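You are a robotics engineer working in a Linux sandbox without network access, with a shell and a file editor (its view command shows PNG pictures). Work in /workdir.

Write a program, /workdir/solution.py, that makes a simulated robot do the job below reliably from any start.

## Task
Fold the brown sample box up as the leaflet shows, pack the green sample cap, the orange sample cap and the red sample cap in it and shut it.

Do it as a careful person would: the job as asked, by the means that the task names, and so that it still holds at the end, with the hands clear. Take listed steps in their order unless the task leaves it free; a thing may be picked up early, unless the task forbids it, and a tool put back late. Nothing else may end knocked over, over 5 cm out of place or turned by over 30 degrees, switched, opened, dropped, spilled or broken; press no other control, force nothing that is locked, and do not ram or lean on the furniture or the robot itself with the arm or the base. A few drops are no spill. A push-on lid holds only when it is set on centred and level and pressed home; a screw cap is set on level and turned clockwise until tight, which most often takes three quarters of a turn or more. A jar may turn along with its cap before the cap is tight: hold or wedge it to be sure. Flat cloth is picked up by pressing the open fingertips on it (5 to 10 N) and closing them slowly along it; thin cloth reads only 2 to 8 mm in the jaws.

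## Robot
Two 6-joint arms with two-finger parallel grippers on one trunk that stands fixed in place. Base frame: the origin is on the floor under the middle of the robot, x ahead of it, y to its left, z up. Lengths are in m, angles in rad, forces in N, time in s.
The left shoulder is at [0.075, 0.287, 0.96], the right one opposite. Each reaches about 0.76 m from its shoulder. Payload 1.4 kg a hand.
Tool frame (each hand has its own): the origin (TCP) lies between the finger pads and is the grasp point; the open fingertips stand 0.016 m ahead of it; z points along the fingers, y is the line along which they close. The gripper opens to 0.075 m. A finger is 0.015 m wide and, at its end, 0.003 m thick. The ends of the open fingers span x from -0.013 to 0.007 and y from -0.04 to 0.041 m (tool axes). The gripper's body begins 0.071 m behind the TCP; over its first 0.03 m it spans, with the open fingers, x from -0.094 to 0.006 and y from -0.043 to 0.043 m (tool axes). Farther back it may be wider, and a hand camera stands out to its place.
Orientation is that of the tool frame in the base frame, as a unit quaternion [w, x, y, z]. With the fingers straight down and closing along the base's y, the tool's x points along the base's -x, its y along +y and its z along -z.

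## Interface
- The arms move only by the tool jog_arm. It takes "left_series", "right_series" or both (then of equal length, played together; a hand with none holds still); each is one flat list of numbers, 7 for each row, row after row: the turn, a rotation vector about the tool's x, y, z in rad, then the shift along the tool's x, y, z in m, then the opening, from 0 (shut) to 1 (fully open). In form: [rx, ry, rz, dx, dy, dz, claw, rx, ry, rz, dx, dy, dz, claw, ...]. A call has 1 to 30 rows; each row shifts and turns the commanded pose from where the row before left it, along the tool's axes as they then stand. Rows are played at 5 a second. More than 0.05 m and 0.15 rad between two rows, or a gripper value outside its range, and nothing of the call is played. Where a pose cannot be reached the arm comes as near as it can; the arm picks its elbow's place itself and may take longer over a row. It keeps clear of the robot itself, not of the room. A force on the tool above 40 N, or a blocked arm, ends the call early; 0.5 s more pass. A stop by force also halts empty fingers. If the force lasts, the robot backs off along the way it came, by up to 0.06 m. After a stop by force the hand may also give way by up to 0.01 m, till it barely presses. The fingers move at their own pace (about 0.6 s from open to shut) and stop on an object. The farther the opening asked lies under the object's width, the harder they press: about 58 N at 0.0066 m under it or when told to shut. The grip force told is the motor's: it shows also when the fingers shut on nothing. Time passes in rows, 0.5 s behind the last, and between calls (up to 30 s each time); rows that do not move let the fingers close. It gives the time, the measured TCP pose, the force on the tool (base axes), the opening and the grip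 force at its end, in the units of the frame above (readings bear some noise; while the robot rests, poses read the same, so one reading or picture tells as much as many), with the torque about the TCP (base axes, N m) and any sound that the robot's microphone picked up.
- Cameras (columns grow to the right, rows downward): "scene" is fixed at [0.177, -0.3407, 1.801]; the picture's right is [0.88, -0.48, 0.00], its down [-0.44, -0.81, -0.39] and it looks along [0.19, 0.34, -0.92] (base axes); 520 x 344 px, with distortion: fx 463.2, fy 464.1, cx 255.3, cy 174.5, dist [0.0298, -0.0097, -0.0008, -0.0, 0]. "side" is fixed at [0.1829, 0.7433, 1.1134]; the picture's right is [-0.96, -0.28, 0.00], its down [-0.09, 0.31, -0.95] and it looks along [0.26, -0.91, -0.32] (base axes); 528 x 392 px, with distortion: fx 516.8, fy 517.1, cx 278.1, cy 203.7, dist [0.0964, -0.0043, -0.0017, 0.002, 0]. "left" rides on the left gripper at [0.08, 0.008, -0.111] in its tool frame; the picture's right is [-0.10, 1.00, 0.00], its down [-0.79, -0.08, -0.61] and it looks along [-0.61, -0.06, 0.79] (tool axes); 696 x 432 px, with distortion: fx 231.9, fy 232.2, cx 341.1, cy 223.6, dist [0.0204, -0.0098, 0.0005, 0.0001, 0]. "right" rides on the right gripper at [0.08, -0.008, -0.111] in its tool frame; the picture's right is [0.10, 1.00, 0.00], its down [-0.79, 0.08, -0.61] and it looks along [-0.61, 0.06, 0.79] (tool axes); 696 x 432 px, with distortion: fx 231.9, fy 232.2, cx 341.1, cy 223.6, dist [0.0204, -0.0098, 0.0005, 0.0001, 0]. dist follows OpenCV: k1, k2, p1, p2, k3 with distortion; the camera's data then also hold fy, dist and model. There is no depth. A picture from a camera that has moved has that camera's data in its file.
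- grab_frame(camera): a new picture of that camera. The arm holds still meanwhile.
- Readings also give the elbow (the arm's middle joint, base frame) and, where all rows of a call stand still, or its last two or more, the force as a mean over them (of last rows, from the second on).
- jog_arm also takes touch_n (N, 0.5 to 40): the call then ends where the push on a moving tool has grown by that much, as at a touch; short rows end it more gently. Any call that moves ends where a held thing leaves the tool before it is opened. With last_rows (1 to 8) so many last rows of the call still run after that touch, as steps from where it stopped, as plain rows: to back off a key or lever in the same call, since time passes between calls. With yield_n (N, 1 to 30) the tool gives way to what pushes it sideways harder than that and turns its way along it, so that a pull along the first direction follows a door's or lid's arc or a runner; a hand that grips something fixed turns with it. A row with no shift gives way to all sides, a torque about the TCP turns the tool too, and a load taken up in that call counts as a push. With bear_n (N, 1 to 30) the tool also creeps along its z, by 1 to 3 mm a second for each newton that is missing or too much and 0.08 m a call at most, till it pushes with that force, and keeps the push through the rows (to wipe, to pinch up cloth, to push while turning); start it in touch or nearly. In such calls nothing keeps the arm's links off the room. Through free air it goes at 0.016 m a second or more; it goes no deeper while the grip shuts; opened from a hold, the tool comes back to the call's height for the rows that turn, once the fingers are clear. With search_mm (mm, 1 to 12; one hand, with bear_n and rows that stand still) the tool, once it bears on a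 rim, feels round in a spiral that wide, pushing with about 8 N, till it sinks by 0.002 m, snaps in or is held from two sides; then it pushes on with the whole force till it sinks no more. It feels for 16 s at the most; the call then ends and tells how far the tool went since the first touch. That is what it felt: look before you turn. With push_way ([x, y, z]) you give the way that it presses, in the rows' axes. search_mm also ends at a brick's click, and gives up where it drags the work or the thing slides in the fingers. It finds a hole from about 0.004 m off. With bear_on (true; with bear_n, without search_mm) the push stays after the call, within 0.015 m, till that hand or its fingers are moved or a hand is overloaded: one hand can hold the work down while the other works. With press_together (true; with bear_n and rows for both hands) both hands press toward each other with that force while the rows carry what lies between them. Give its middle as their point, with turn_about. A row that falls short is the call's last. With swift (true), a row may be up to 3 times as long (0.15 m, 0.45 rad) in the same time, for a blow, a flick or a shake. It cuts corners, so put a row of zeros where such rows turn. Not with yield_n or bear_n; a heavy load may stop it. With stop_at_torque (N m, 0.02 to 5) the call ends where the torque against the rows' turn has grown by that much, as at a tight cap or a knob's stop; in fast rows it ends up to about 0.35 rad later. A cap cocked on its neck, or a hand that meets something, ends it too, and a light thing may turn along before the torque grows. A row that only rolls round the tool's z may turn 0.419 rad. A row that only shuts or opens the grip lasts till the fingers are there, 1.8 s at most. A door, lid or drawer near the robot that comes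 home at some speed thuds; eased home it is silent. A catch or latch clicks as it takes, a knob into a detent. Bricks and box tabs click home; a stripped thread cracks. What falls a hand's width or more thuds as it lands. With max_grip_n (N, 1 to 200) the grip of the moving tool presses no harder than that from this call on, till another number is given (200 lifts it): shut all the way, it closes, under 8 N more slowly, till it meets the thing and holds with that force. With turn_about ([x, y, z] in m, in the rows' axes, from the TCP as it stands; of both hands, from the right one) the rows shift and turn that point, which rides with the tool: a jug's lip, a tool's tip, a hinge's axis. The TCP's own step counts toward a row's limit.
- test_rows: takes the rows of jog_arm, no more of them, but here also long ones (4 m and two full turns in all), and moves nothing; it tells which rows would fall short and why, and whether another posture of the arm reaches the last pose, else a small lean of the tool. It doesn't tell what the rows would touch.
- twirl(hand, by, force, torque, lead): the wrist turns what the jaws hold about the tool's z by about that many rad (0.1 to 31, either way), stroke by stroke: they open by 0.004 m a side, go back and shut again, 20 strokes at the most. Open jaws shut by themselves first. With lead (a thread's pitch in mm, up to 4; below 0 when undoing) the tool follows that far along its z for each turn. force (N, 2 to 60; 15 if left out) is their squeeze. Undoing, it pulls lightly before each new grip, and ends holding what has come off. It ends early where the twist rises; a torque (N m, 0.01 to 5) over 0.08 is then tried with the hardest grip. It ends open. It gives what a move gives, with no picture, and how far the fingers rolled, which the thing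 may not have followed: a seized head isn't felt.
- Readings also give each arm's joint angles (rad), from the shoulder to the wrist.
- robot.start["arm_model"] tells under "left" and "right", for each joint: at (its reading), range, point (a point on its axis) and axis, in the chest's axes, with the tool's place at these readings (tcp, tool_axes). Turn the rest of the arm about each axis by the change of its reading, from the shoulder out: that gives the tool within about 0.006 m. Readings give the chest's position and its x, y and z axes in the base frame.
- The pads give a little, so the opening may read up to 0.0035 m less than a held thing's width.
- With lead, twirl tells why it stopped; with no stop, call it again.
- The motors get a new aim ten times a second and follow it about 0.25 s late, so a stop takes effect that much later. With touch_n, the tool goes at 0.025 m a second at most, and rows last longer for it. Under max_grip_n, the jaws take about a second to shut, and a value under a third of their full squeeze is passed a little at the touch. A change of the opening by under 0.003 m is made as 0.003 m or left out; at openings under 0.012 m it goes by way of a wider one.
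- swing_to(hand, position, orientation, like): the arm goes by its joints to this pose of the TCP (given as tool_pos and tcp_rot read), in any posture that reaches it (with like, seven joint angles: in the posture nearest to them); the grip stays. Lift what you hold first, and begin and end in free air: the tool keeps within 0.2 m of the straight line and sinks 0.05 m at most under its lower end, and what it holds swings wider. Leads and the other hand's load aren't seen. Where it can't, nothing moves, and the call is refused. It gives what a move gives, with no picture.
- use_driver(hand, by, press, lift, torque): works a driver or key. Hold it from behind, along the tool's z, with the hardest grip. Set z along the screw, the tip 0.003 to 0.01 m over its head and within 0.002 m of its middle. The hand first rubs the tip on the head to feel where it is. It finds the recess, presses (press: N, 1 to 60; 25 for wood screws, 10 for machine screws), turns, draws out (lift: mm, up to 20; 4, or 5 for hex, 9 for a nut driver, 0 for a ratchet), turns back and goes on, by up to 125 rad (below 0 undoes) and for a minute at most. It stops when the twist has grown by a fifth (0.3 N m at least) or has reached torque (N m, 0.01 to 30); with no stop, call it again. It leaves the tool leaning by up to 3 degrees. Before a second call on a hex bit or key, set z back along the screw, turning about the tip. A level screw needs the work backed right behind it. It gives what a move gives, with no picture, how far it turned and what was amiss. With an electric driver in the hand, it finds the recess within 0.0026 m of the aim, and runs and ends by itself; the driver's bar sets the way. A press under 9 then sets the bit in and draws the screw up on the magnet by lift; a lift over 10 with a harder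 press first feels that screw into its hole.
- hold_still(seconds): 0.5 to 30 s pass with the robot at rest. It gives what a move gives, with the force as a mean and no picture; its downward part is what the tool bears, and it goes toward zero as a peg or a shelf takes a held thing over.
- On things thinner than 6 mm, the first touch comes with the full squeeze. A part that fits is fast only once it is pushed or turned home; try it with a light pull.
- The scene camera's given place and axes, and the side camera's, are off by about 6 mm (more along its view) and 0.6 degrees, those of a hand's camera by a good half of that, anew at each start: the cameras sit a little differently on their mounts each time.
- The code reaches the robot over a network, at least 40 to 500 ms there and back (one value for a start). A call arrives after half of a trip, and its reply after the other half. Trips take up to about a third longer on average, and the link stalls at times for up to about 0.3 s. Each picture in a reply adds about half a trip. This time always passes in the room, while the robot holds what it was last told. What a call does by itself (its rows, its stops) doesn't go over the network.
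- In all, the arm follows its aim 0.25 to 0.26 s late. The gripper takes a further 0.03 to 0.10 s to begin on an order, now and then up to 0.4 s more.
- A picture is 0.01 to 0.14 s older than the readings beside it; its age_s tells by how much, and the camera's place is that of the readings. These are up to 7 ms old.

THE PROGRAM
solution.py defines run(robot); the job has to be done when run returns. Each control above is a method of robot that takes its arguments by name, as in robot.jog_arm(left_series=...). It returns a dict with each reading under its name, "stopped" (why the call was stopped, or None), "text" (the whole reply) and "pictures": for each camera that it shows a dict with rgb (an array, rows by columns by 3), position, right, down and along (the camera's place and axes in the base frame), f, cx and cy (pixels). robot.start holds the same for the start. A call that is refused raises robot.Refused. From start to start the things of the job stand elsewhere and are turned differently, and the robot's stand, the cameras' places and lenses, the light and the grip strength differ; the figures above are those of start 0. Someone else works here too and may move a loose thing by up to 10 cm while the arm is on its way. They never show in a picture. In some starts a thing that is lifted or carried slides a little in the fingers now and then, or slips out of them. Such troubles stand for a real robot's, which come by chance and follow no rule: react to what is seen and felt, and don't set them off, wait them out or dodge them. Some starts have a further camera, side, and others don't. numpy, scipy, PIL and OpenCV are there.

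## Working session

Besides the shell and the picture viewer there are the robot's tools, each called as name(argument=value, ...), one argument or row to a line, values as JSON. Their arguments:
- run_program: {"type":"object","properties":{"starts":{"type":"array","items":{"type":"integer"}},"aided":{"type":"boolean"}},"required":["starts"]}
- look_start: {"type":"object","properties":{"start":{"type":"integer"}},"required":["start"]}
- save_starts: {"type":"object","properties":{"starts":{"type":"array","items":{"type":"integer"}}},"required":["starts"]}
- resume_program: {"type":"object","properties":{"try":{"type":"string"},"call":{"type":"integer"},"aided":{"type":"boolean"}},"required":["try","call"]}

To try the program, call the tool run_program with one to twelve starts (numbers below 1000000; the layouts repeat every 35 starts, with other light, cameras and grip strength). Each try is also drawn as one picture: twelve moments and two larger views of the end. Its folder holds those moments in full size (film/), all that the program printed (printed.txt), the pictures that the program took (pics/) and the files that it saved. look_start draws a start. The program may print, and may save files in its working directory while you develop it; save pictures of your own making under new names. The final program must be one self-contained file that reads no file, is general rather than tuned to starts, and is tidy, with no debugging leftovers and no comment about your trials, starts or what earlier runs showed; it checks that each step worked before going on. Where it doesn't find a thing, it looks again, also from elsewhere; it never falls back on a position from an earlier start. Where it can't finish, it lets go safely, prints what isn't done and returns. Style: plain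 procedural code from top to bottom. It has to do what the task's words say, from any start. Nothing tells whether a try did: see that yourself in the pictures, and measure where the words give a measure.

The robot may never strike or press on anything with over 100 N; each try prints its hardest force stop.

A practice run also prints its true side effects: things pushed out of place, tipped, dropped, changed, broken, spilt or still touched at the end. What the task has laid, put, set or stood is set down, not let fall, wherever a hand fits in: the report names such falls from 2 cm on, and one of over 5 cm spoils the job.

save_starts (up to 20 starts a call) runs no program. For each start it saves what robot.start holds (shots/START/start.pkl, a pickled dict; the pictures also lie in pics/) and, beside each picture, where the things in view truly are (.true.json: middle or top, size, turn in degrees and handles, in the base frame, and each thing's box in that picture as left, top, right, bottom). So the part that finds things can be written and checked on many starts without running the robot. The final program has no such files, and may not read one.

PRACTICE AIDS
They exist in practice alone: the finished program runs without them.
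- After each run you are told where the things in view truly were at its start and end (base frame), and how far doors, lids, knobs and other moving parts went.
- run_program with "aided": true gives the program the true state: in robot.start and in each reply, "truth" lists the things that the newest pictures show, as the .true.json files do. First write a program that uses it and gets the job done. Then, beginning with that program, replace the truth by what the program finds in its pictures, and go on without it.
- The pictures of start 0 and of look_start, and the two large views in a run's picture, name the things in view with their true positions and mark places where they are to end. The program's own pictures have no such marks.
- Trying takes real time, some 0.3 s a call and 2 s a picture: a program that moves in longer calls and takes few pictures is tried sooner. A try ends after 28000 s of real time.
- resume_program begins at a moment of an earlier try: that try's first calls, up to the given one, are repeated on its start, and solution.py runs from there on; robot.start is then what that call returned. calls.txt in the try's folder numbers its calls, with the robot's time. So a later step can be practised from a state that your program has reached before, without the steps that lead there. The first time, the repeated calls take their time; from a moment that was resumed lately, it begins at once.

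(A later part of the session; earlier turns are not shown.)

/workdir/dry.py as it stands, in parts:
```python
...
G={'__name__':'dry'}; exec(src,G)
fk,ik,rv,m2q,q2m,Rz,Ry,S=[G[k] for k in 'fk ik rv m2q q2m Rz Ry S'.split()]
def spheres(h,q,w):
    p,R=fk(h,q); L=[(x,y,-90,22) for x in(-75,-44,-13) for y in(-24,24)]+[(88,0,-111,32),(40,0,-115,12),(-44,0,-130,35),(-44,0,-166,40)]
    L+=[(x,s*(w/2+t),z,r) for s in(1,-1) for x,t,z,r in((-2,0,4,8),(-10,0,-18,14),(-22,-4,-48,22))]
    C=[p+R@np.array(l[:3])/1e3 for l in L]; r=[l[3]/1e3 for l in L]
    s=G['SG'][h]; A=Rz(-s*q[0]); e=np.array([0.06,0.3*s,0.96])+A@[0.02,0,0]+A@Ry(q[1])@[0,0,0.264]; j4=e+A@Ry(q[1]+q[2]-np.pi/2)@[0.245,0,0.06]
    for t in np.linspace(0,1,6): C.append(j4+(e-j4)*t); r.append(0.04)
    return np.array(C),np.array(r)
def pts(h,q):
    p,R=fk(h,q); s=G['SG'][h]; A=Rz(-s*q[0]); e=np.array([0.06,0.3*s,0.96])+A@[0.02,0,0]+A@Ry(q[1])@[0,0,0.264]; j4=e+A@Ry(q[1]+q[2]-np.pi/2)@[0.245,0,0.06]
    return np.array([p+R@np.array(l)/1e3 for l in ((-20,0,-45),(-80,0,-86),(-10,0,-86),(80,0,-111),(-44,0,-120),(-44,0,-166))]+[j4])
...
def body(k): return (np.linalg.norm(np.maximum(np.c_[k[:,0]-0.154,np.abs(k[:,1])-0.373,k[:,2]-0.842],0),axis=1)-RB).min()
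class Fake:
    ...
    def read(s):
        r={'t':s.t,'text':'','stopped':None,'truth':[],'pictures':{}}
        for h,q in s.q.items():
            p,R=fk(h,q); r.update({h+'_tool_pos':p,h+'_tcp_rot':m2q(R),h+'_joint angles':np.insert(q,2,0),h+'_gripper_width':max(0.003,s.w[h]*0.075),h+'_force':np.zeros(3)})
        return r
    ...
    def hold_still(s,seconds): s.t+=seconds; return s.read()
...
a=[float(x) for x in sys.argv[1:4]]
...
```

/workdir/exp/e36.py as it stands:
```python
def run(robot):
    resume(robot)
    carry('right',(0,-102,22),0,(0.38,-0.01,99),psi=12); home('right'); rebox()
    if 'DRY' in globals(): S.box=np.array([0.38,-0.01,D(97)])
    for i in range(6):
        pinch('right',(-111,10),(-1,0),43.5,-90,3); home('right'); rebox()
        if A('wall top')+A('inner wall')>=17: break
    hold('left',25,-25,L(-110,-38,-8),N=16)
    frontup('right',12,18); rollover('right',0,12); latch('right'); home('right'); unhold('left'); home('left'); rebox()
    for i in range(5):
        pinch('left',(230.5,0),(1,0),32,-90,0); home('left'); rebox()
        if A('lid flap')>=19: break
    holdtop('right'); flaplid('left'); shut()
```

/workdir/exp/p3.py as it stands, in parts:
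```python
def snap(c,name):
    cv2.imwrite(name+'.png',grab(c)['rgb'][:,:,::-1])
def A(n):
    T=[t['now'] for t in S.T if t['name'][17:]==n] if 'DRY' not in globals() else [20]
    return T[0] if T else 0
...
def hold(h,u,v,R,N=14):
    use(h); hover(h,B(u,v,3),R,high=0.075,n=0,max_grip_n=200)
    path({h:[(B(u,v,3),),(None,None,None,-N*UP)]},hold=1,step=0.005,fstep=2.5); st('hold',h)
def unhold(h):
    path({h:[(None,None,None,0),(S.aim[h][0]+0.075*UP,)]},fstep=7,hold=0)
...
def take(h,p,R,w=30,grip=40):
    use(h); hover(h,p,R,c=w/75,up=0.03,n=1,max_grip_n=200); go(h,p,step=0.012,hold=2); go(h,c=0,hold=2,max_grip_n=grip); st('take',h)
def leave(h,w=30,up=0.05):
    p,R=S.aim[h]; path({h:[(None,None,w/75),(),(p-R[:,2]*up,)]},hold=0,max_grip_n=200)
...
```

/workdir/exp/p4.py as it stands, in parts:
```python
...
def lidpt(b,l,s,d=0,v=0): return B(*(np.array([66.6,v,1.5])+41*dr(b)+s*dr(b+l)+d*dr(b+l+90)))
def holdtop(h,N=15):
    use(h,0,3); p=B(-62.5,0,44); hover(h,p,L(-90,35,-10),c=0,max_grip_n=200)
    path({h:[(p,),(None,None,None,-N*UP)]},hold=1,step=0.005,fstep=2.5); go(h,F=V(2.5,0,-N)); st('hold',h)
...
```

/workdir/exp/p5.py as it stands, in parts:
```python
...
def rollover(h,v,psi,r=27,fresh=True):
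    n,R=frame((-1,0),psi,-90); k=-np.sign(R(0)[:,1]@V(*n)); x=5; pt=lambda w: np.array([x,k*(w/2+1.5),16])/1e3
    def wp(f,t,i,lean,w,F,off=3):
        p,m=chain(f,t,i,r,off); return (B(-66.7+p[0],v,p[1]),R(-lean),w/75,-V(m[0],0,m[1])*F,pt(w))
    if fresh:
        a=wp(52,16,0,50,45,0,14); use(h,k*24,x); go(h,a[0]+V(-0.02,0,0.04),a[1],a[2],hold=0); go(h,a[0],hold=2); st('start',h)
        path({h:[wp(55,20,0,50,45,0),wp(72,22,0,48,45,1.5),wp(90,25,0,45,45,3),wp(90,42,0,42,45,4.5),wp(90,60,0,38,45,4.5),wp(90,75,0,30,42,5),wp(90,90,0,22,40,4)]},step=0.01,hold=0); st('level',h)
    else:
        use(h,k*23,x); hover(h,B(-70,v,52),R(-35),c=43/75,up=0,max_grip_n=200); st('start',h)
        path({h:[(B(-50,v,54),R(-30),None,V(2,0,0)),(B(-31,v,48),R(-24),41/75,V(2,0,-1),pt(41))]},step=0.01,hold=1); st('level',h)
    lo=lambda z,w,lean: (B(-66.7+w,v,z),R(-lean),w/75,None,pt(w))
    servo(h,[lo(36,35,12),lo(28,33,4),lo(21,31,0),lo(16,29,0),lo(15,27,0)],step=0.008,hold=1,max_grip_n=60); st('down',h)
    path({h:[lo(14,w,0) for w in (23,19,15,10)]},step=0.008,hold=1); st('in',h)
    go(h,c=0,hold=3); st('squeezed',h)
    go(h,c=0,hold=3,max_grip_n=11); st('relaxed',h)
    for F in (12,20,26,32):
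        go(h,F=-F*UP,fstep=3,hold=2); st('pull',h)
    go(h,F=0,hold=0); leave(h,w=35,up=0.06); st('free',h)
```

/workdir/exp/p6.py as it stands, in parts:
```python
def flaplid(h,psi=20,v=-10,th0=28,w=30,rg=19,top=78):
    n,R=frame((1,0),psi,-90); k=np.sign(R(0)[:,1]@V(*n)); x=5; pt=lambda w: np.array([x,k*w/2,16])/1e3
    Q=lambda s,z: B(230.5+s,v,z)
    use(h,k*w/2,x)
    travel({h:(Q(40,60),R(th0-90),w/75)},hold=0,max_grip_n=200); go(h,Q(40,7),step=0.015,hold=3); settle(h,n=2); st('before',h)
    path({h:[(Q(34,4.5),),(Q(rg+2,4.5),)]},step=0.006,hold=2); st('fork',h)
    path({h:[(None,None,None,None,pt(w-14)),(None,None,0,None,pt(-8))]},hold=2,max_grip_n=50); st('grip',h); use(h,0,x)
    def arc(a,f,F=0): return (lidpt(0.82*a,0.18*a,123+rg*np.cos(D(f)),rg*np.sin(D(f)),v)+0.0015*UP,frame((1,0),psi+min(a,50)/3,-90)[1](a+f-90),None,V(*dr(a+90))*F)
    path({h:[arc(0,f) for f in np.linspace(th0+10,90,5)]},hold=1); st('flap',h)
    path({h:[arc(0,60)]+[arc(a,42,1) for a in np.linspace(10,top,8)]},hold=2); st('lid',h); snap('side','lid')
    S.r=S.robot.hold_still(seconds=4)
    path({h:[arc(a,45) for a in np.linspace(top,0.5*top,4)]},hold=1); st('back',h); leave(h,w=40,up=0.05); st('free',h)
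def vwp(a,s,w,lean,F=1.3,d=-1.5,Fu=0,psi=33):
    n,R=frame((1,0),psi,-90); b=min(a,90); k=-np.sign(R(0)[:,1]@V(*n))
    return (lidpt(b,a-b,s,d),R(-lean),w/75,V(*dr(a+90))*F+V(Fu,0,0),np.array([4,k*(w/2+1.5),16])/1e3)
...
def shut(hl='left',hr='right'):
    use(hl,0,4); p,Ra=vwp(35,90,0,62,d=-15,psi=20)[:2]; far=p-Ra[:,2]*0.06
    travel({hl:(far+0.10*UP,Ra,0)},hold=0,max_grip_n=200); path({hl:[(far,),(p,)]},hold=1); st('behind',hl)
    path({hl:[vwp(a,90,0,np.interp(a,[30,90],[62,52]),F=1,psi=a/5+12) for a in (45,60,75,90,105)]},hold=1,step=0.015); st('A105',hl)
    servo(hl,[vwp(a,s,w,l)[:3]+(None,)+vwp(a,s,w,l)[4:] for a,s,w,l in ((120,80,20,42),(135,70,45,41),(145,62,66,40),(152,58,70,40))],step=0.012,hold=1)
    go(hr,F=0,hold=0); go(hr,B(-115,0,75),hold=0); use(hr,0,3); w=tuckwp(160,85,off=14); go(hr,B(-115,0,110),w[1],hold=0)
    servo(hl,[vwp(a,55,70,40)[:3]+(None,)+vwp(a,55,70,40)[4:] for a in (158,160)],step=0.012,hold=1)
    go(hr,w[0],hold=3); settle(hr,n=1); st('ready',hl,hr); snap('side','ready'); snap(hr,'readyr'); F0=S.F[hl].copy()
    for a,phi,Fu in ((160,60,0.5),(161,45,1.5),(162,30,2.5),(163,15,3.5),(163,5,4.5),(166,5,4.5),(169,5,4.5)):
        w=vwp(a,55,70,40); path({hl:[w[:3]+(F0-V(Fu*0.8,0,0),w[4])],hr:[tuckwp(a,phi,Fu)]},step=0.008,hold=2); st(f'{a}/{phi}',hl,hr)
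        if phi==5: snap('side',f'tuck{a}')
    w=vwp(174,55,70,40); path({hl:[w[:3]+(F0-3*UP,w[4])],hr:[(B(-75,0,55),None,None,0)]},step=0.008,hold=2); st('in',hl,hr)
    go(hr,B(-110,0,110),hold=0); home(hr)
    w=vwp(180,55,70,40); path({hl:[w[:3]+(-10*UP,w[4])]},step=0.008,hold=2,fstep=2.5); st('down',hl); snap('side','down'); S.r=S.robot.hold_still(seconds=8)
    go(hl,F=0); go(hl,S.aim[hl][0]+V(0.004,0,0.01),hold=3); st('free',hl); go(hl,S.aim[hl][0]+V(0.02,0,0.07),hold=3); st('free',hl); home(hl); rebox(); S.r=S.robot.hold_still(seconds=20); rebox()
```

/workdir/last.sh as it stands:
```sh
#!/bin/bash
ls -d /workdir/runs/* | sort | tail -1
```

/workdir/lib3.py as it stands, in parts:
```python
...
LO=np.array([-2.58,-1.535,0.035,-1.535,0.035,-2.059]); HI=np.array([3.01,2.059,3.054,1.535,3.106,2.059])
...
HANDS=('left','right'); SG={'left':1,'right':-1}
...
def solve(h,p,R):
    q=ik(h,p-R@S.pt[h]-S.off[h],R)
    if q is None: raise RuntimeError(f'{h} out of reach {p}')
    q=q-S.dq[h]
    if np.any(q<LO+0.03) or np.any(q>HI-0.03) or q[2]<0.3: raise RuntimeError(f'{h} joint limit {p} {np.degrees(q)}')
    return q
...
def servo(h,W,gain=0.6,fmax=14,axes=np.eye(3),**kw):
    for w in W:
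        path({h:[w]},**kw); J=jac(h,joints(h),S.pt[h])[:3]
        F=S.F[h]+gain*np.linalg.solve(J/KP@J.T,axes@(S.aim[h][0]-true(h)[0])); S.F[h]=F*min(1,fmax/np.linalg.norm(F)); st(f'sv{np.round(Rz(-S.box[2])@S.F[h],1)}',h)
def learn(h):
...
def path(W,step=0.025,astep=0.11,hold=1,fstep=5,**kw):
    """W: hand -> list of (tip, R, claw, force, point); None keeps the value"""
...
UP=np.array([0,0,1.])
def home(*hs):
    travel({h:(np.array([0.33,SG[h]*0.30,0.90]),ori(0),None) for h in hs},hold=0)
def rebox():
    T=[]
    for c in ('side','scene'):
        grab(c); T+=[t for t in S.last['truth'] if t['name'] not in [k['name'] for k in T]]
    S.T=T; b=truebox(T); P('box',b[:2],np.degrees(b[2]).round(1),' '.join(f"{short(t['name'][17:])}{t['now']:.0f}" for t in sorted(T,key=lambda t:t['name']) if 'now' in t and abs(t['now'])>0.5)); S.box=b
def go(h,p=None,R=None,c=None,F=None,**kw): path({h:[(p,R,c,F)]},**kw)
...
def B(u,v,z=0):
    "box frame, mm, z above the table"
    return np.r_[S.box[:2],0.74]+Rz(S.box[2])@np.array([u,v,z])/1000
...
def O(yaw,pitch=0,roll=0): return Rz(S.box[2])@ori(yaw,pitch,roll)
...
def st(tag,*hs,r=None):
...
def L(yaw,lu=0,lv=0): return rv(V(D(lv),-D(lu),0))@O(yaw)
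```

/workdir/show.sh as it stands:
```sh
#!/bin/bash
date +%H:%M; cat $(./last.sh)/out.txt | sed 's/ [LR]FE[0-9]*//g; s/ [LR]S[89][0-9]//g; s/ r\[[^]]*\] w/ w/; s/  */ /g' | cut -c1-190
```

```bash
cd /workdir && ./show.sh | sed 's/ LBE8[0-9]//; s/ RBE8[0-9]//; s/ [LR]LW\(89\|90\)//g' | grep -v -E '^(press|pinch|rolled|up) '
```

```text
07:33
box [ 0.3144 -0.0888] 1.5 WT1
take t690 r[ 3. -99.7 23.4] e[3. 2.3 1.4] w2 g36 F[ 1. -1. 2.] WT1 box[0. 0.] -0.1
carried t695 r[ 6.7 -111.5 38.4] e[ 6.7 -9.5 14.4] w2 g36 F[-6. -4. 1.] LF1 WT1 box[ 2. -9.] -0.6 z9 tilt5
box [ 0.3843 -0.01 ] 98.2 LF1 WT1
box [ 0.3847 -0.012 ] 98.2 LF1
box [ 0.3853 -0.013 ] 98.2 IW-1 LF1 WT9
box [ 0.385 -0.0096] 98.7 LF1 WT15
box [ 0.3853 -0.007 ] 98.2 LF1 WT19
hold t788 l[ 26.9 -21.7 2.4] e[ 1.9 3.3 -0.6] w0 g45 F[-0. 1. 19.] WT19 box[-1. -0.] 0.0
before t797 r[-162. 11.5 6.7] e[ 0.7 -0.5 -0.3] w30 g0 F[ 2. -2. -2.] WT19 box[-1. -0.] 0.0
fork t799 r[-130.7 13.2 4.7] e[2. 1.2 0.2] w30 g0 F[ 3. -2. -3.] WT19 box[-1. -0.] 0.0
grip t801 r[-128.9 11.7 14.6] e[ 3.8 -0.3 10.1] w2 g58 F[-2. 4. 4.] IW5 WT20 box[-1. -0.] 0.2
back t815 r[-102.5 11.6 54.9] e[-4.6 -0.4 -0.6] w2 g58 F[ 2. -0. -0.] FW47 IW2 WT23 box[-0. 1.] -0.5
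free t817 r[-111. 19.9 99.3] e[ 1.8 -6. 3.8] w30 g0 F[ 2. 1. -0.] FW47 IW1 WT21 box[-0. 1.] -0.5
start t821 r[-115.9 -0.5 58.4] e[ 1.7 -0.5 -1.5] w45 g0 F[ 1. -1. 1.] FW47 IW1 WT21 box[-0. 1.] -0.5
level t825 r[-31.8 3.2 46.7] e[1.1 3.2 1.2] w39 g0 F[-3. -3. 4.] FW91 IW11 WT74 box[-0. 1.] -0.5
sv[ 0.2 -0.3 -4.5] t827 r[-32. 3.2 37.1] e[-0.3 3.2 1.1] w35 g0 F[-3. -4. 6.] FW91 IW10 WT92 box[-0. 1.] -0.5
sv[ 0.3 -0.8 -5.9] t828 r[-32.9 3.3 32.3] e[0.8 3.3 4.3] w32 g0 F[-4. -4. 8.] FW90 IW13 WT98 box[-0. 1.] -0.5
sv[ 0.2 -1.2 -7.1] t830 r[-33. 2.8 25. ] e[2.7 2.8 4. ] w32 g0 F[-4. -4. 10.] FW91 IW26 WT99 box[-0. 1.] -0.5
 !! 831.3 ['stopped in row 2 (right hand): the held thing left the tool; the commanded pose is now the measured one']
sv[ 0.2 -1.1 -6.8] t833 r[-38.4 -0.7 14.9] e[-0.7 -0.7 -1.1] w28 g3 F[-2. -0. 9.] FW91 IW46 WT98 box[-0. 1.] -0.5
 !! 834.2 ['stopped in row 2 (right hand): the held thing left the tool; the commanded pose is now the measured one']
sv[ 0.1 -0.7 -5.5] t835 r[-40.2 -2.9 11.3] e[-0.5 -2.9 -3.7] w27 g3 F[-1. -0. 8.] FW91 IW51 WT98 box[-1. 0.] -0.5
down t835 r[-40.2 -2.9 11.3] e[-0.5 -2.9 -3.7] w27 g3 F[-1. -0. 8.] FW91 IW51 WT98 box[-1. 0.] -0.5
in t837 r[-56. -3.2 10.6] e[ 0.7 -3.2 -3.4] w12 g23 F[3. 2. 4.] FW90 IW104 WT70 box[-1. 0.] -0.5
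squeezed t844 r[-57.2 -3.2 10.7] e[-0.5 -3.2 -3.3] w9 g30 F[2. 2. 3.] FW90 IW110 WT70 box[-1. 0.] -0.5
relaxed t846 r[-57.2 -3.2 10.7] e[-0.5 -3.2 -3.3] w9 g31 F[2. 2. 2.] FW90 IW110 WT70 box[-1. 0.] -0.5
pull t848 r[-58.1 -2.1 10.3] e[-1.4 -2.1 -3.7] w9 g30 F[2. 2. 8.] FW90 IW110 WT70 box[-1. 0.] -0.5
pull t850 r[-58.2 -1.9 9.8] e[-1.5 -1.9 -4.2] w9 g31 F[ 1. 2. 16.] FW90 IW110 WT71 box[-1. 0.] -0.5
pull t851 r[-58.2 -1.9 9.8] e[-1.5 -1.9 -4.2] w9 g31 F[ 1. 1. 21.] FW90 IW109 WT71 box[-1. 0.] -0.5
pull t853 r[-59.9 0.9 7.5] e[-3.2 0.9 -6.5] w9 g31 F[-1. 0. 26.] FW90 IW109 WT71 box[-1. 0.] -0.5
free t857 r[-55.3 14.9 71.1] e[ 1.4 2.4 -1.6] w35 g0 F[-0. -1. -1.] FW90 IW108 WT70 box[-1. 0.] -0.5
free t871 r[-62.2 -0.6 79.3] e[-0.2 -0.6 -0.7] w0 g45 F[-0. -0. -2.] FW90 IW107 WT70 box[-1. 0.] -0.5
box [ 0.385 -0.007] 97.8 FW52 IW65 LF1 WT55
box [ 0.3849 -0.005 ] 97.8 FW52 IW64 WT55
box [ 0.385 -0.003] 97.8 FW52 IW64 LF4 WT55
box [ 0.385 -0.002] 97.8 FW52 IW64 LF16 WT55
box [ 0.3847 -0.001 ] 98.2 FW52 IW64 LF38 WT55
hold t965 r[-61.1 2.5 42.3] e[ 1.4 2.5 -1.7] w0 g44 F[-1. -2. 16.] FW52 IW66 LF38 WT58 box[-0. 0.] -0.4
before t973 l[271.8 -10.9 6.4] e[ 1.3 -0.9 -0.6] w30 g0 F[-2. -1. 3.] FW53 IW66 LF38 WT58 box[-0. -0.] -0.2
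fork t976 l[251.4 -8.8 5.1] e[-0.1 1.2 0.6] w30 g0 F[ 1. 2. -3.] FW53 IW66 LF38 WT58 box[-0. -0.] -0.2
grip t977 l[247.3 -9.5 13.3] e[-4.2 0.5 8.8] w2 g58 F[ 0. -3. 4.] FW53 IW66 LF24 WT58 box[-0. -0.] -0.2
flap t981 l[230.2 -8.9 21.6] e[-0.4 1.1 -0.4] w2 g58 F[-4. 3. 4.] FW53 IW66 LF90 WT58 box[1. 0.] 0.0
lid t987 l[100. -8.3 163.7] e[ -0.6 1.7 -13. ] w2 g58 F[-0. 6. -1.] FW54 IW66 lid67 LF31 WT58 box[3. 3.] 2.1 z3 tilt2
back t995 l[196.1 -17.5 129.8] e[-2.9 -7.5 8.8] w2 g58 F[ 1. -1. 1.] FW55 IW66 lid38 LF36 WT58 box[ 7. -0.] -0.8 z5 tilt4
free t998 l[193.8 10. 170.2] e[-9.6 -7.2 7.4] w40 g0 F[-0. 2. -2.] FW54 IW66 lid34 LF38 WT58 box[ 7. -1.] -0.8
behind t1003 l[181.9 3.6 64.1] e[-0.6 3.6 -0.3] w0 g44 F[-3. 1. 2.] BW7 FW54 IW66 lid35 LF38 WT58 box[ 7. -1.] -0.7
A105 t1007 l[ 19.3 2. 169.5] e[-25.4 2. 39.7] w0 g44 F[-7. 6. 9.] BW19 FW55 IW66 lid90 LF38 WT58 box[ 2. -1.] -1.0 z23 tilt20
sv[13.4 3.4 0.1] t1009 l[-24.9 0.7 194.1] e[-52.8 0.7 81.5] w19 g0 F[-8. 4. 12.] BW21 FW55 IW66 lid90 LF38 WT58 box[-3. -4.] -2.3 z36 tilt33
 !! 1011.0 ['stopped in row 3 (left hand): the force on the tool passed its limit at 40 N (the readings are from after the stop); the commanded pose is now the measured one']
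sv[0. 0. 0.] t1011 l[48.6 0.5 65.3] e[0. 0. 0.] w45 g0 F[-1. -1. 2.] BW16 FW34 IW67 LBE168 LLW107 lid129 LF38 RBE168 RLW106 WT62 box[13. 1.] 1.3
sv[-0.5 1.2 0.4] t1013 l[ 23.7 -10.7 78.2] e[ 7. -10.7 -1.1] w66 g0 F[-6. 8. 9.] BW19 FW43 IW65 LBE166 LLW105 lid129 LF38 RBE166 RLW105 WT61 box[ 0. -7.] -2.6
sv[-1.1 1.8 -0.6] t1014 l[ 14.4 -13. 83.4] e[ -1.7 -13. 12.3] w70 g0 F[-3. 7. 10.] BW22 FW49 IW64 LBE167 LLW105 lid129 LF38 RBE167 RLW105 WT60 box[ -6. -10.] -4.3
sv[-0.3 1.3 -1.8] t1020 l[ 3. -0.2 82.4] e[-13.1 -0.2 17.9] w70 g0 F[-2. 2. 8.] BW8 FW50 IW62 LBE160 LLW100 lid129 LF38 RBE160 RLW100 WT54 box[-30. 2.] -5.3 z1 tilt1
sv[ 0.2 0.6 -3.2] t1022 l[ 2.5 -0.2 80.9] e[-13. -0.2 18.2] w70 g0 F[-3. 4. 11.] BW8 FW50 IW62 LBE160 LLW100 lid129 LF38 RBE160 RLW100 WT54 box[-30. 1.] -5.1 z1 tilt1
ready t1025 l[ 2.1 -1.2 81.5] e[-13.3 -1.2 18.8] w70 g0 F[-2. 4. 9.] r[-73.8 0.6 95.6] e[ 0.3 0.6 -0.8] r[0.1 0.2 0.2] w0 g44 F[-6. -5. -1.] BW8 FW50 IW62 LBE160 LLW100 lid129 LF38 RBE160 RL
160/60 t1028 l[ 1.3 -1.4 81.6] e[-14.2 -1.4 18.9] w70 g0 F[-3. 4. 11.] r[-68.1 -3. 76.4] e[ 3.9 -3. -0.1] r[ 0.6 -0.7 -0.2] w0 g44 F[ 1. -1. 2.] BW7 FW50 IW62 LBE160 LLW100 lid129 LF38 RBE16
161/45 t1030 l[ 1.4 -2.4 80.9] e[-13.7 -2.4 19. ] w70 g0 F[-4. 5. 12.] r[-62.8 -5.1 67.1] e[ 7. -5.1 -1.6] r[ 1.5 -1.2 -0.3] w0 g44 F[1. 0. 2.] BW7 FW50 IW62 LBE160 LLW100 lid129 LF38 RBE160
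162/30 t1031 l[ 0.3 -3.1 81.8] e[-14.4 -3.1 20.9] w70 g0 F[-5. 7. 12.] r[-60.1 -5.6 60.3] e[ 6.2 -5.6 -1.7] r[ 1.5 -1.1 -0.4] w0 g45 F[-3. -6. 1.] BW7 FW50 IW62 LBE160 LLW100 lid129 LF48 RLW
163/15 t1033 l[-1. -3.4 81.6] e[-15.5 -3.4 21.6] w70 g0 F[-6. 8. 13.] r[-59. -6.8 58. ] e[ 2.5 -6.8 1.6] r[ 1.2 -1. -1. ] w0 g44 F[ -5. -10. 1.] BW7 FW50 IW62 LBE160 LLW100 lid129 LF54 RLW10
163/5 t1034 l[-1.4 -3.3 81.9] e[-15.8 -3.3 21.9] w70 g0 F[-6. 9. 14.] r[-58.4 -6.5 59.1] e[-0.8 -6.5 4.2] r[ 0.9 -0.9 -1.2] w0 g44 F[ -4. -10. 1.] BW7 FW50 IW62 LBE160 LLW100 lid129 LF55 RLW
166/5 t1036 l[-2.8 -4.9 82.1] e[-16.4 -4.9 24.9] w70 g0 F[-7. 10. 14.] r[-57.9 -7.5 51.4] e[ 1.5 -7.5 2.6] r[ 1.2 -1.3 -1.2] w0 g45 F[ 1. -5. 3.] BW7 FW50 IW62 LBE159 LLW100 lid129 LF69 RLW1
169/5 t1038 l[-4.5 -6.8 82.2] e[-17.4 -6.8 27.7] w70 g0 F[-7. 10. 15.] r[-57. -9. 45.7] e[ 3.7 -9. 3.3] r[ 1.6 -1.8 -1.2] w0 g44 F[ 2. -4. 3.] BW7 FW50 IW62 LBE159 LLW100 lid129 LF80 RLW100 
in t1041 l[-7.3 -9.9 79.6] e[-19.4 -9.9 29.8] w70 g0 F[-6. 6. 18.] r[-75.8 -3.8 54.7] e[-0.8 -3.8 -0.3] r[-0.5 -0.9 -0.5] w0 g44 F[ 5. 4. -0.] BW7 FW50 IW62 LBE159 LLW100 lid129 LF59 RLW100 
down t1046 l[ -7. -12.5 74.5] e[-18.6 -12.5 30.5] w70 g0 F[-6. 6. 21.] BW6 IW62 LBE159 LLW100 lid129 LF45 RBE160 RLW100 box[-48. -8.] -7.0 z3 tilt2
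free t1059 l[ 3.9 -7.5 71.6] e[-11.7 -7.5 17.6] w70 g0 F[ 2. -1. -2.] BW11 IW61 LBE149 LLW100 lid117 LF45 RBE150 RLW99 box[-59. 2.] -6.2
free t1061 l[ 27.1 -1.9 136.2] e[-8.5 -1.9 12.2] w70 g0 F[-1. -1. -2.] BW9 IW61 LBE98 LS79 lid81 LF45 RBE98 WT54 box[-80. 6.] -4.8
box [ 0.39 -0.0811] 93.4 FW50 IW61 LBE98 LS79 lid76 LF45 WT54
box [ 0.39 -0.0811] 93.4 FW50 IW61 LBE98 LS79 lid76 LF45 WT54
```

```bash
cd /workdir
cat > t.py <<'EOF'
import sys
sys.argv=['dry.py','0.383','-0.003','97']
src=open('dry.py').read().split("try: G['run']")[0]; exec(src)
globals().update({k:v for k,v in G.items() if k not in('st',)}); S=G['S']; G['init'](F); S.dq={h:np.zeros(6) for h in HANDS}
def q(h,p,R):
    S.pt[h]=np.array([1,0,16])/1e3; return solve(h,p,R)
res=[]
for vs in (97,-97):
 for p0 in (40,30):
  for roll in (0,):
   for hv in (-70,-40,0,40):
    for hu in (-10,20):
     for hy,hl,hlv in ((-90,30,0),(-90,30,-15),(-90,40,0),(-45,30,0),(0,25,0),(0,25,-15),(0,35,0),(-90,30,10)):
      m=[]
      try:
        qr=q('right',B(hu,hv,-15),L(hy,hl,hlv))
        for b in (0,40,80):
            ql=q('left',lidpt(b,0,45,12,vs),O(180,p0-b))
            (A,a),(Bb,bb)=spheres('left',ql,10),spheres('right',qr,0); K=[pts('left',ql),pts('right',qr)]
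            m.append([min((np.linalg.norm(A[:,None]-Bb,axis=2)-a[:,None]-bb).min(),(np.linalg.norm(K[0][:,None]-K[1],axis=2)-RA[:,None]-RA).min())*1e3,min(body(K[0]),body(K[1]))*1e3]+[np.degrees(min((x-LO).min(),(HI-x).min())) for x in (ql,qr)])
      except RuntimeError as e: continue
      m=np.min(m,0); res.append((min(m[0],m[1],m[2]*3,m[3]*3),vs,p0,hv,hu,hy,hl,hlv,m.round()))
for r in sorted(res,key=lambda r:-r[0])[:14]: print(r)
EOF
python3 t.py
```

```text
(no output)
```

```bash
cd /workdir && cat > t2.py <<'EOF'
import sys
sys.argv=['dry.py','0.383','-0.003','97']
src=open('dry.py').read().split("try: G['run']")[0]; exec(src)
globals().update({k:v for k,v in G.items() if k not in('st',)}); S=G['S']; G['init'](F); S.dq={h:np.zeros(6) for h in HANDS}
for vs in (97,-97):
  for yaw in (180,0):
   for p0 in (50,40,30):
    for roll in (0,):
      print(vs,yaw,p0,[None if (q:=ik('left',lidpt(b,0,45,12,vs),O(yaw,(p0-b)*(1 if yaw else -1),roll))) is None else np.degrees(q).round().astype(int).tolist() for b in (0,40,60,80)])
EOF
python3 t2.py
```

```text
97 180 50 [[18, 21, 159, -28, 46, -54], [44, 16, 128, 28, 84, -39], [52, 32, 103, 53, 95, -30], [58, 55, 72, 81, 102, -22]]
97 180 40 [[24, 17, 155, -16, 57, -51], [47, 23, 120, 38, 90, -36], [54, 41, 93, 64, 99, -27], [59, 65, 59, 94, 105, -19]]
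97 180 30 [[30, 16, 150, -6, 67, -49], [50, 30, 111, 47, 95, -33], [56, 49, 83, 74, 103, -24], [59, 77, 43, 108, 108, -16]]
97 0 50 [[3, 44, 156, -32, 41, 105], [30, 8, 143, 23, 82, 128], [43, 17, 122, 49, 96, 141], [52, 36, 95, 76, 105, 153]]
97 0 40 [[7, 35, 157, -24, 51, 108], [36, 11, 136, 33, 90, 133], [47, 24, 113, 60, 102, 146], [54, 45, 84, 88, 108, 157]]
97 0 30 [[13, 27, 157, -14, 62, 112], [40, 16, 128, 43, 97, 138], [50, 31, 103, 71, 106, 151], [56, 54, 72, 101, 110, 162]]
-97 180 50 [[6, 43, 108, 14, 42, -70], [24, 45, 82, 48, 81, -58], [32, 61, 51, 75, 98, -50], None]
-97 180 40 [[10, 42, 105, 19, 52, -69], [27, 50, 73, 57, 90, -56], [35, 75, 27, 91, 105, -47], None]
-97 180 30 [[14, 43, 101, 25, 62, -67], [30, 57, 62, 67, 98, -53], None, None]
-97 0 50 [[-2, 55, 105, 14, 40, 97], [14, 39, 96, 42, 81, 111], [24, 46, 76, 64, 99, 121], [33, 70, 31, 100, 113, 134]]
-97 0 40 [[0, 51, 106, 17, 50, 99], [17, 41, 90, 49, 90, 114], [27, 52, 65, 75, 106, 126], None]
-97 0 30 [[3, 47, 106, 22, 60, 101], [21, 44, 82, 58, 99, 118], [30, 61, 50, 88, 114, 131], None]
```

```bash
cd /workdir && sed -i 's/for vs in (97,-97)/for vs in (97,)/; s/for p0 in (40,30)/for p0 in (42,)/; s/for b in (0,40,80)/for b in (0,40,68)/' t.py && python3 t.py
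```

```text
(np.float64(34.69892199066692), 97, 42, -70, -10, -90, 40, 0, array([39., 67., 12., 50.]))
(np.float64(34.69892199066692), 97, 42, -70, -10, -90, 30, 10, array([36., 67., 12., 24.]))
(np.float64(32.87891013262515), 97, 42, -40, -10, -90, 40, 0, array([33., 67., 12., 50.]))
(np.float64(30.19503143032385), 97, 42, -70, 20, -90, 30, 10, array([30., 67., 12., 20.]))
(np.float64(26.298267374836684), 97, 42, 0, -10, -90, 40, 0, array([26., 67., 12., 50.]))
(np.float64(23.600374217966355), 97, 42, -70, -10, -90, 30, 0, array([24., 67., 12., 49.]))
(np.float64(20.637105447702183), 97, 42, -40, -10, -90, 30, 10, array([21., 67., 12., 36.]))
(np.float64(20.583147971332956), 97, 42, -70, 20, -90, 40, 0, array([21., 67., 12., 50.]))
(np.float64(17.88493912963178), 97, 42, 40, -10, -90, 40, 0, array([18., 67., 12., 51.]))
(np.float64(15.819959006422774), 97, 42, -70, -10, -90, 30, -15, array([16., 67., 12., 65.]))
(np.float64(15.576378484022324), 97, 42, -40, -10, -90, 30, 0, array([16., 67., 12., 57.]))
(np.float64(13.397054336990552), 97, 42, -40, 20, -90, 40, 0, array([13., 67., 12., 51.]))
(np.float64(10.618734329443539), 97, 42, 0, -10, -90, 30, 10, array([11., 67., 12., 47.]))
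(np.float64(7.986780752686606), 97, 42, 0, -10, -90, 30, 0, array([ 8., 67., 12., 60.]))
```

```bash
cd /workdir && python3 - <<'EOF'
s=open('exp/p5.py').read()
s=s.replace("go(h,c=0,hold=3); st('squeezed',h)","go(h,c=0,hold=1,max_grip_n=200); st('squeezed',h)").replace("lo(15,27,0)],step=0.008,hold=1,max_grip_n=60)","lo(15,27,0)],step=0.008,hold=1,max_grip_n=200)").replace("go(h,c=0,hold=3,max_grip_n=11)","go(h,c=0,hold=1,max_grip_n=12)").replace("for F in (12,20,26,32):\n        go(h,F=-F*UP,fstep=3,hold=2); st('pull',h)","for F in (12,20,26,32):\n        go(h,F=-F*UP,fstep=3,hold=2); st('pull',h)\n        if 'click' in S.heard: break")
open('exp/p5.py','w').write(s)
s=open('exp/p6.py').read()
a=s.index("    path({h:[arc(0,60)]"); b=s.index("def vwp")
s=s[:a]+'''    path({h:[arc(0,60),arc(0,48)]},hold=1); leave(h,w=30,up=0.05); st('free',h)
def winglift(h,top=62,p0=42,s=45):
    wp=lambda b: (lidpt(b,0,s,13,97),O(180,p0-b))
    take(h,*wp(0),w=30)
    servo(h,[wp(b) for b in np.linspace(12,top,5)],hold=1,fmax=6); snap('side','lid')
    S.r=S.robot.hold_still(seconds=6)
    path({h:[wp(b)+(None,0) for b in np.linspace(top,0.5*top,4)[1:]]},hold=1); st('back',h); leave(h,w=30,up=0.05); st('free',h)
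'''+s[b:]
s=s.replace("vwp(35,90,0,62,d=-15,psi=20)","vwp(25,80,0,62,d=-15,psi=20)").replace("vwp(a,90,0,np.interp(a,[30,90],[62,52])","vwp(a,np.interp(a,[30,75],[80,60]),0,np.interp(a,[30,90],[62,52])").replace("for a in (45,60,75,90,105)]","for a in (35,45,60,75,90,105)]").replace("(120,80,20,42),(135,70,45,41),(145,62,66,40),(152,58,70,40))],step=0.012,hold=1)","(120,58,20,42),(135,56,45,41),(145,55,66,40),(152,55,70,40))],step=0.012,hold=1,fmax=4)").replace("for a in (158,160)],step=0.012,hold=1)","for a in (158,160)],step=0.012,hold=1,fmax=4)")
open('exp/p6.py','w').write(s)
s=open('exp/e36.py').read()
s=s.replace("    for i in range(5):\n","    if A('front wall')<85 and 'DRY' not in globals(): return\n    for i in range(5):\n").replace("holdtop('right'); flaplid('left'); shut()","hold('right',10,-50,L(-90,35,0),N=15); flaplid('left'); winglift('left'); unhold('right'); home('left','right'); rebox(); holdtop('right'); shut()")
open('exp/e36.py','w').write(s)
EOF
sed -i 's/S.F\[h\]=F\*min(1,fmax\/np.linalg.norm(F))/S.F[h]=F*fmax\/max(fmax,np.linalg.norm(F))/' lib3.py; ./mk.sh lib3.py exp/p3.py exp/p4.py exp/p5.py exp/p6.py exp/e36.py; python3 dry.py 0.383 -0.003 0 -v | tail -n 38 | head -22
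```

```text
up         t144 arms 311 plate 102 table 40 joint 26
hold       t155 arms 308 plate 133 table -2 joint 24  <<<
before     t161 arms 284 plate 54 table -2 joint 24  <<<
fork       t163 arms 266 plate 55 table -2 joint 25  <<<
grip       t165 arms 269 plate 56 table -2 joint 25  <<<
flap       t169 arms 220 plate 57 table -2 joint 31  <<<
free       t174 arms 236 plate 39 table -2 joint 32  <<<
take       t184 arms 193 plate 35 table -2 joint 18  <<<
sv[-0. -0. -0.] t186 arms 177 plate 68 table -2 joint 24  <<<
sv[-0. -0. -0.] t188 arms 150 plate 69 table -2 joint 34  <<<
sv[-0. -0. -0.] t190 arms 122 plate 73 table -2 joint 47  <<<
sv[-0. -0. -0.] t191 arms 91 plate 78 table -2 joint 34  <<<
sv[-0. -0. -0.] t193 arms 43 plate 82 table -2 joint 17  <<<
back       t202 arms 70 plate 73 table -2 joint 26  <<<
free       t204 arms 136 plate 73 table -2 joint 46  <<<
hold       t220 arms 107 plate 88 table -2 joint 22  <<<
behind     t226 arms 267 plate 28 table 40 joint 26
A105       t230 arms 139 plate 56 table 50 joint 23
sv[-0.4 -0.  -0.1] t232 arms 124 plate 61 table 58 joint 29
sv[-0.2 -0.  -0.1] t233 arms 116 plate 57 table 58 joint 31
sv[0.4 0.2 0.2] t235 arms 109 plate 58 table 58 joint 31
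sv[0.2 0.1 0.1] t237 arms 107 plate 57 table 55 joint 32
```

resume_program(
  try="040_start0",
  call=306,
  aided=true,
)

```text
start 0: the program crashed; ended at 941 s after 134 calls; force stops 0; side effects: sample pack is still touched; sample pack left dust is still touched; sample pack right side is still touched; picture: runs/050_start0/film.png
truly, at the start (base frame, m): brown sample box middle [0.378, 0.014, 0.741], turned -88.0 degrees; sample cap middle [0.31, 0.229, 0.753], turned -104.0 degrees; brown sample box inside top [0.38, 0.014, 0.743], turned -88.0 degrees; sample cap middle [0.351, -0.22, 0.753], turned 77.0 degrees; sample cap middle [0.515, -0.219, 0.753], turned 14.0 degrees; brown sample box left front ear middle [0.285, 0.133, 0.741], turned to 0.0 degrees (shut 90.0, open 0.0); brown sample box wall top middle [0.267, 0.01, 0.741], turned to -0.0 degrees (shut 90.0, open 0.0); brown sample box inner wall middle [0.244, 0.009, 0.741], turned to 0.0 degrees (shut 90.0, open 0.0); brown sample box front wall middle [0.291, 0.011, 0.741], turned to -0.0 degrees (shut 90.0, open 0.0); brown sample box left side middle [0.374, 0.136, 0.741], turned to 0.0 degrees (shut 90.0, open 0.0); brown sample box right front ear middle [0.294, -0.111, 0.741], turned to 0.0 degrees (shut 90.0, open 0.0); brown sample box left back ear middle [0.46, 0.139, 0.741], turned to 0.0 degrees (shut 90.0, open 0.0); brown sample box back wall middle [0.465, 0.017, 0.741], turned to -0.0 degrees (shut 90.0, open 0.0); brown sample box right side middle [0.383, -0.108, 0.741], turned to 0.0 degrees (shut 90.0, open 0.0); brown sample box right back ear middle [0.469, -0.104, 0.741], turned to 0.0 degrees (shut 90.0, open 0.0); brown sample box left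 lid wing middle [0.546, 0.133, 0.741], turned to 0.0 degrees (shut 90.0, open 0.0)
truly, at the end (base frame, m): brown sample box middle [0.388, 0.002, 0.742], turned 11.0 degrees; sample cap middle [0.248, 0.419, 0.753], turned -133.0 degrees; brown sample box inside top [0.388, 0.003, 0.743], turned 11.0 degrees; sample cap middle [0.226, -0.33, 0.753], turned 57.0 degrees; sample cap middle [0.308, -0.353, 0.753], turned 5.0 degrees; brown sample box left lid wing middle [0.271, 0.095, 0.835], turned to 87.7 degrees (shut 90.0, open 0.0); brown sample box right side middle [0.488, 0.021, 0.762], turned to 88.7 degrees (shut 90.0, open 0.0); brown sample box right back ear middle [0.453, 0.081, 0.762], turned to 85.2 degrees (shut 90.0, open 0.0); brown sample box inner wall middle [0.399, -0.057, 0.763], turned to 91.5 degrees (shut 90.0, open 0.0); brown sample box front wall middle [0.401, -0.064, 0.762], turned to 89.3 degrees (shut 90.0, open 0.0); brown sample box wall top middle [0.4, -0.061, 0.783], turned to 87.5 degrees (shut 90.0, open 0.0); brown sample box left back ear middle [0.298, 0.051, 0.763], turned to 85.4 degrees (shut 90.0, open 0.0); brown sample box back wall middle [0.373, 0.081, 0.757], turned to 48.2 degrees (shut 90.0, open 0.0); brown sample box lid middle [0.364, 0.125, 0.825], turned to 10.7 degrees (shut 90.0, open 0.0); brown sample box lid flap middle [0.359, 0.153, 0.894], turned to 44.2 degrees (shut 90.0, open 0.0); brown sample box left side middle [0.288, -0.018, 0.763], turned to 88.9 degrees (shut 90.0, open 0.0)
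truly, parts that move: brown sample box left front ear turns from 90 (shut) to 0 (open) degrees: 0 at the start, 0 to 90.7 on the way, 89.5 at the end; brown sample box wall top turns from 90 (shut) to 0 (open) degrees: -0 at the start, -0 to 98.6 on the way, 87.5 at the end; brown sample box inner wall turns from 90 (shut) to 0 (open) degrees: 0 at the start, -1.5 to 109.4 on the way, 91.5 at the end; brown sample box front wall turns from 90 (shut) to 0 (open) degrees: -0 at the start, -0.1 to 90.7 on the way, 89.3 at the end; brown sample box left side turns from 90 (shut) to 0 (open) degrees: 0 at the start, 0 to 90.1 on the way, 88.9 at the end; brown sample box right front ear turns from 90 (shut) to 0 (open) degrees: 0 at the start, 0 to 90.3 on the way, 89.5 at the end; brown sample box left back ear turns from 90 (shut) to 0 (open) degrees: 0 at the start, 0 to 85.4 on the way, 85.4 at the end; brown sample box back wall turns from 90 (shut) to 0 (open) degrees: -0 at the start, -0.1 to 48.2 on the way, 48.2 at the end
Traceback (most recent call last):
  File "solution.py", line 418, in run
    hold('right',10,-50,L(-90,35,0),N=15); flaplid('left'); winglift('left'); unhold('right'); home('left','right'); rebox(); holdtop('right'); shut()
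                                                            ~~~~~~~~^^^^^^^^
  File "solution.py", line 381, in winglift
    servo(h,[wp(b) for b in np.linspace(12,top,5)],hold=1,fmax=6); snap('side','lid')
    ~~~~~^^^^^^^^^^^^^^^^^^^^^^^^^^^^^^^^^^^^^^^^^^^^^^^^^^^^^^^^
  File "solution.py", line 96, in servo
    path({h:[w]},**kw); J=jac(h,joints(h),S.pt[h])[:3]
    ~~~~^^^^^^^^^^^^^^
  File "solution.py", line 125, in path
    play(rows,**kw)
    ~~~~^^^^^^^^^^^
  File "solution.py", line 85, in play
    if any('out of reach' in e for e in extra): raise RuntimeError('unreachable')
                                                ^^^^^^^^^^^^^^^^^^^^^^^^^^^^^^^^^
RuntimeError: unreachable
```

```bash
cd /workdir && ./show.sh | sed 's/ LBE8[0-9]//; s/ RBE8[0-9]//; s/ [LR]LW\(89\|90\)//g; s/ FW\(89\|9[01]\) IW\(8[89]\|9[012]\)//; s/ WT\(8[789]\|90\)//; s/ g4[0-9]//g' | grep -v -E '^(press|pinch|rolled|up) ' | tail -n +12
```

```text
grip t781 r[-127.8 13.1 14.4] e[4.9 1.1 9.9] w2 g31 F[-2. 2. 3.] IW5 WT21 box[-1. -0.] 0.6
back t795 r[-102.8 12.5 53.2] e[-4.9 0.5 -2.4] w2 g58 F[1. 1. 0.] FW46 IW2 WT24 box[-0. 0.] 0.0
free t797 r[-108.7 18.9 99.5] e[ 4.2 -7. 3.9] w30 g0 F[ 2. 2. -1.] FW46 IW1 WT22 box[-0. 0.] 0.0
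start t800 r[-117.2 2.1 58.8] e[ 0.3 2.1 -1.1] w45 g0 F[ 0. -1. 2.] FW46 IW1 WT22 box[-0. 0.] 0.0
level t805 r[-34.5 6.2 44.5] e[-1.6 6.2 -1. ] w39 g0 F[-4. -4. 6.] FW91 IW10 WT80 box[-0. 0.] 0.0
sv[ 0.5 -0.5 -4.9] t807 r[-35. 5.8 37.1] e[-3.3 5.8 1.1] w35 g0 F[-4. -4. 7.] FW91 IW10 WT94 box[-0. 0.] 0.0
sv[ 0.6 -1.1 -6.3] t808 r[-32.4 4.7 32.2] e[1.3 4.7 4.2] w32 g0 F[-6. -5. 8.] FW91 IW13 WT98 box[-0. 0.] 0.0
sv[ 0.5 -1.6 -7.5] t810 r[-33.3 3.6 25.2] e[2.4 3.6 4.2] w32 g1 F[-5. -4. 9.] FW91 IW26 WT99 box[-0. 0.] 0.0
 !! 811.4 ['stopped in row 2 (right hand): the held thing left the tool; the commanded pose is now the measured one']
sv[ 0.6 -1.7 -7.8] t813 r[-37.9 0.9 16.8] e[-0.2 0.9 0.8] w28 g3 F[-1. -0. 10.] FW91 IW44 WT98 box[-0. 0.] 0.0
 !! 814.3 ['stopped in row 2 (right hand): the held thing left the tool; the commanded pose is now the measured one']
sv[ 0.6 -1.5 -7.3] t816 r[-40.2 -1.4 13.4] e[-0.5 -1.4 -1.6] w27 g2 F[-1. 0. 9.] FW91 IW49 WT98 box[-0. 0.] 0.0
down t816 r[-40.2 -1.4 13.4] e[-0.5 -1.4 -1.6] w27 g2 F[-1. 0. 9.] FW91 IW49 WT98 box[-0. 0.] 0.0
 !! 818.7 ['stopped in row 5 (right hand): the held thing left the tool; the commanded pose is now the measured one']
in t820 r[-57.3 -4.7 11.6] e[-0.6 -4.7 -2.4] w8 F[2. 2. 2.] FW90 IW109 WT71 box[-1. 0.] 0.0
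squeezed t821 r[-57.4 -4.7 11.6] e[-0.7 -4.7 -2.4] w8 F[1. 2. 3.] FW90 IW109 WT71 box[-1. 0.] 0.0
relaxed t823 r[-57.4 -4.7 11.6] e[-0.7 -4.7 -2.4] w9 g14 F[1. 1. 4.] FW90 IW109 WT71 box[-1. 0.] 0.0
pull t825 r[-58.2 -4. 11.3] e[-1.5 -4. -2.7] w9 g14 F[2. 2. 8.] FW90 IW109 WT71 box[-1. 0.] 0.0
pull t826 r[-58.2 -2.7 9.9] e[-1.5 -2.7 -4.1] w9 g16 F[ 2. 2. 16.] FW90 IW101 WT80 box[-1. 0.] 0.0
 !! 828.1 ['heard: click, click']
pull t828 r[-59.3 -3.2 9.8] e[-2.6 -3.2 -4.2] w9 g15 F[-1. 0. 20.] FW90 IW100 WT80 box[-1. 0.] 0.0
free t832 r[-56.6 10.8 68.6] e[ 0.1 -1.7 -4. ] w35 g0 F[-1. -1. -3.] FW89 IW99 WT80 box[-1. 0.] 0.0
free t846 r[-60.2 -3.5 80.7] e[ 1.8 -3.5 0.7] w0 F[ 0. -1. -2.] box[-1. 0.] -0.2
box [ 0.3827 -0.002 ] 98.2
box [0.3827 0.001 ] 98.2 LF2
box [0.3823 0.004 ] 98.2 LF20
hold t901 r[ 8.2 -53.2 4.3] e[-1.8 -3.2 1.3] w0 F[-4. -2. 19.] box[-0. -0.] -0.2 z7 tilt3
before t910 l[270.5 -7.5 4.3] e[-0. 2.5 -2.7] w30 g0 F[0. 0. 2.] LF20 box[-0. -1.] 0.1 z6 tilt3
fork t912 l[253.9 -9.3 6.8] e[2.4 0.7 2.3] w30 g0 F[ 2. 3. -3.] LF20 box[-0. -2.] 0.4 z5 tilt3
grip t914 l[247.6 -9. 13.5] e[-3.9 1. 9. ] w2 g38 F[-1. -2. 5.] LF24 box[-0. -3.] 0.9
flap t918 l[228.8 -7.9 22.4] e[-1.8 2.1 0.4] w2 g58 F[-4. 1. 5.] LF89 box[-2. -4.] 1.7
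free t922 l[274.9 0.7 57.5] e[ 0.2 -6.4 5.4] w30 g0 F[ 0. -2. -2.] LF44 box[-1. -5.] 1.4 z2 tilt1
take t934 l[153.8 95.7 14.1] e[ 1.2 -1.3 -0.4] w2 g36 F[-0. -1. 2.] LLW88 LF44 box[-1. -6.] 1.5
sv[0.7 0.5 2.2] t935 l[148.2 95.5 30.2] e[ 0.2 -1.5 -1.9] w2 g35 F[-0. 0. -5.] BW8 LLW88 lid5 LF44 box[-1. -6.] 1.8
sv[0.7 0.9 3.5] t937 l[140.9 95.1 47.3] e[ 1.4 -1.9 -1.7] w2 g35 F[-1. 3. -3.] BW17 LLW88 lid8 LF44 box[-1. -6.] 1.8 z1 tilt1
sv[0.4 1.2 4.1] t938 l[131.2 96. 62.5] e[ 3.7 -1. -1.1] w2 g35 F[-1. 3. -3.] BW29 LLW88 lid9 LF44 box[-2. -5.] 2.2
sv[0. 1.4 4.3] t940 l[116.1 96.5 75.4] e[ 3.6 -0.5 0.1] w2 g36 F[-1. 4. -2.] BW40 LLW88 lid10 LF44 box[-3. -5.] 2.5
 !! 940.9 ['left hand out of reach, approached as far as the arm can: row 2 (row 2: the arm would meet the other arm; short by 0.007 m and 0.07 rad)']
```

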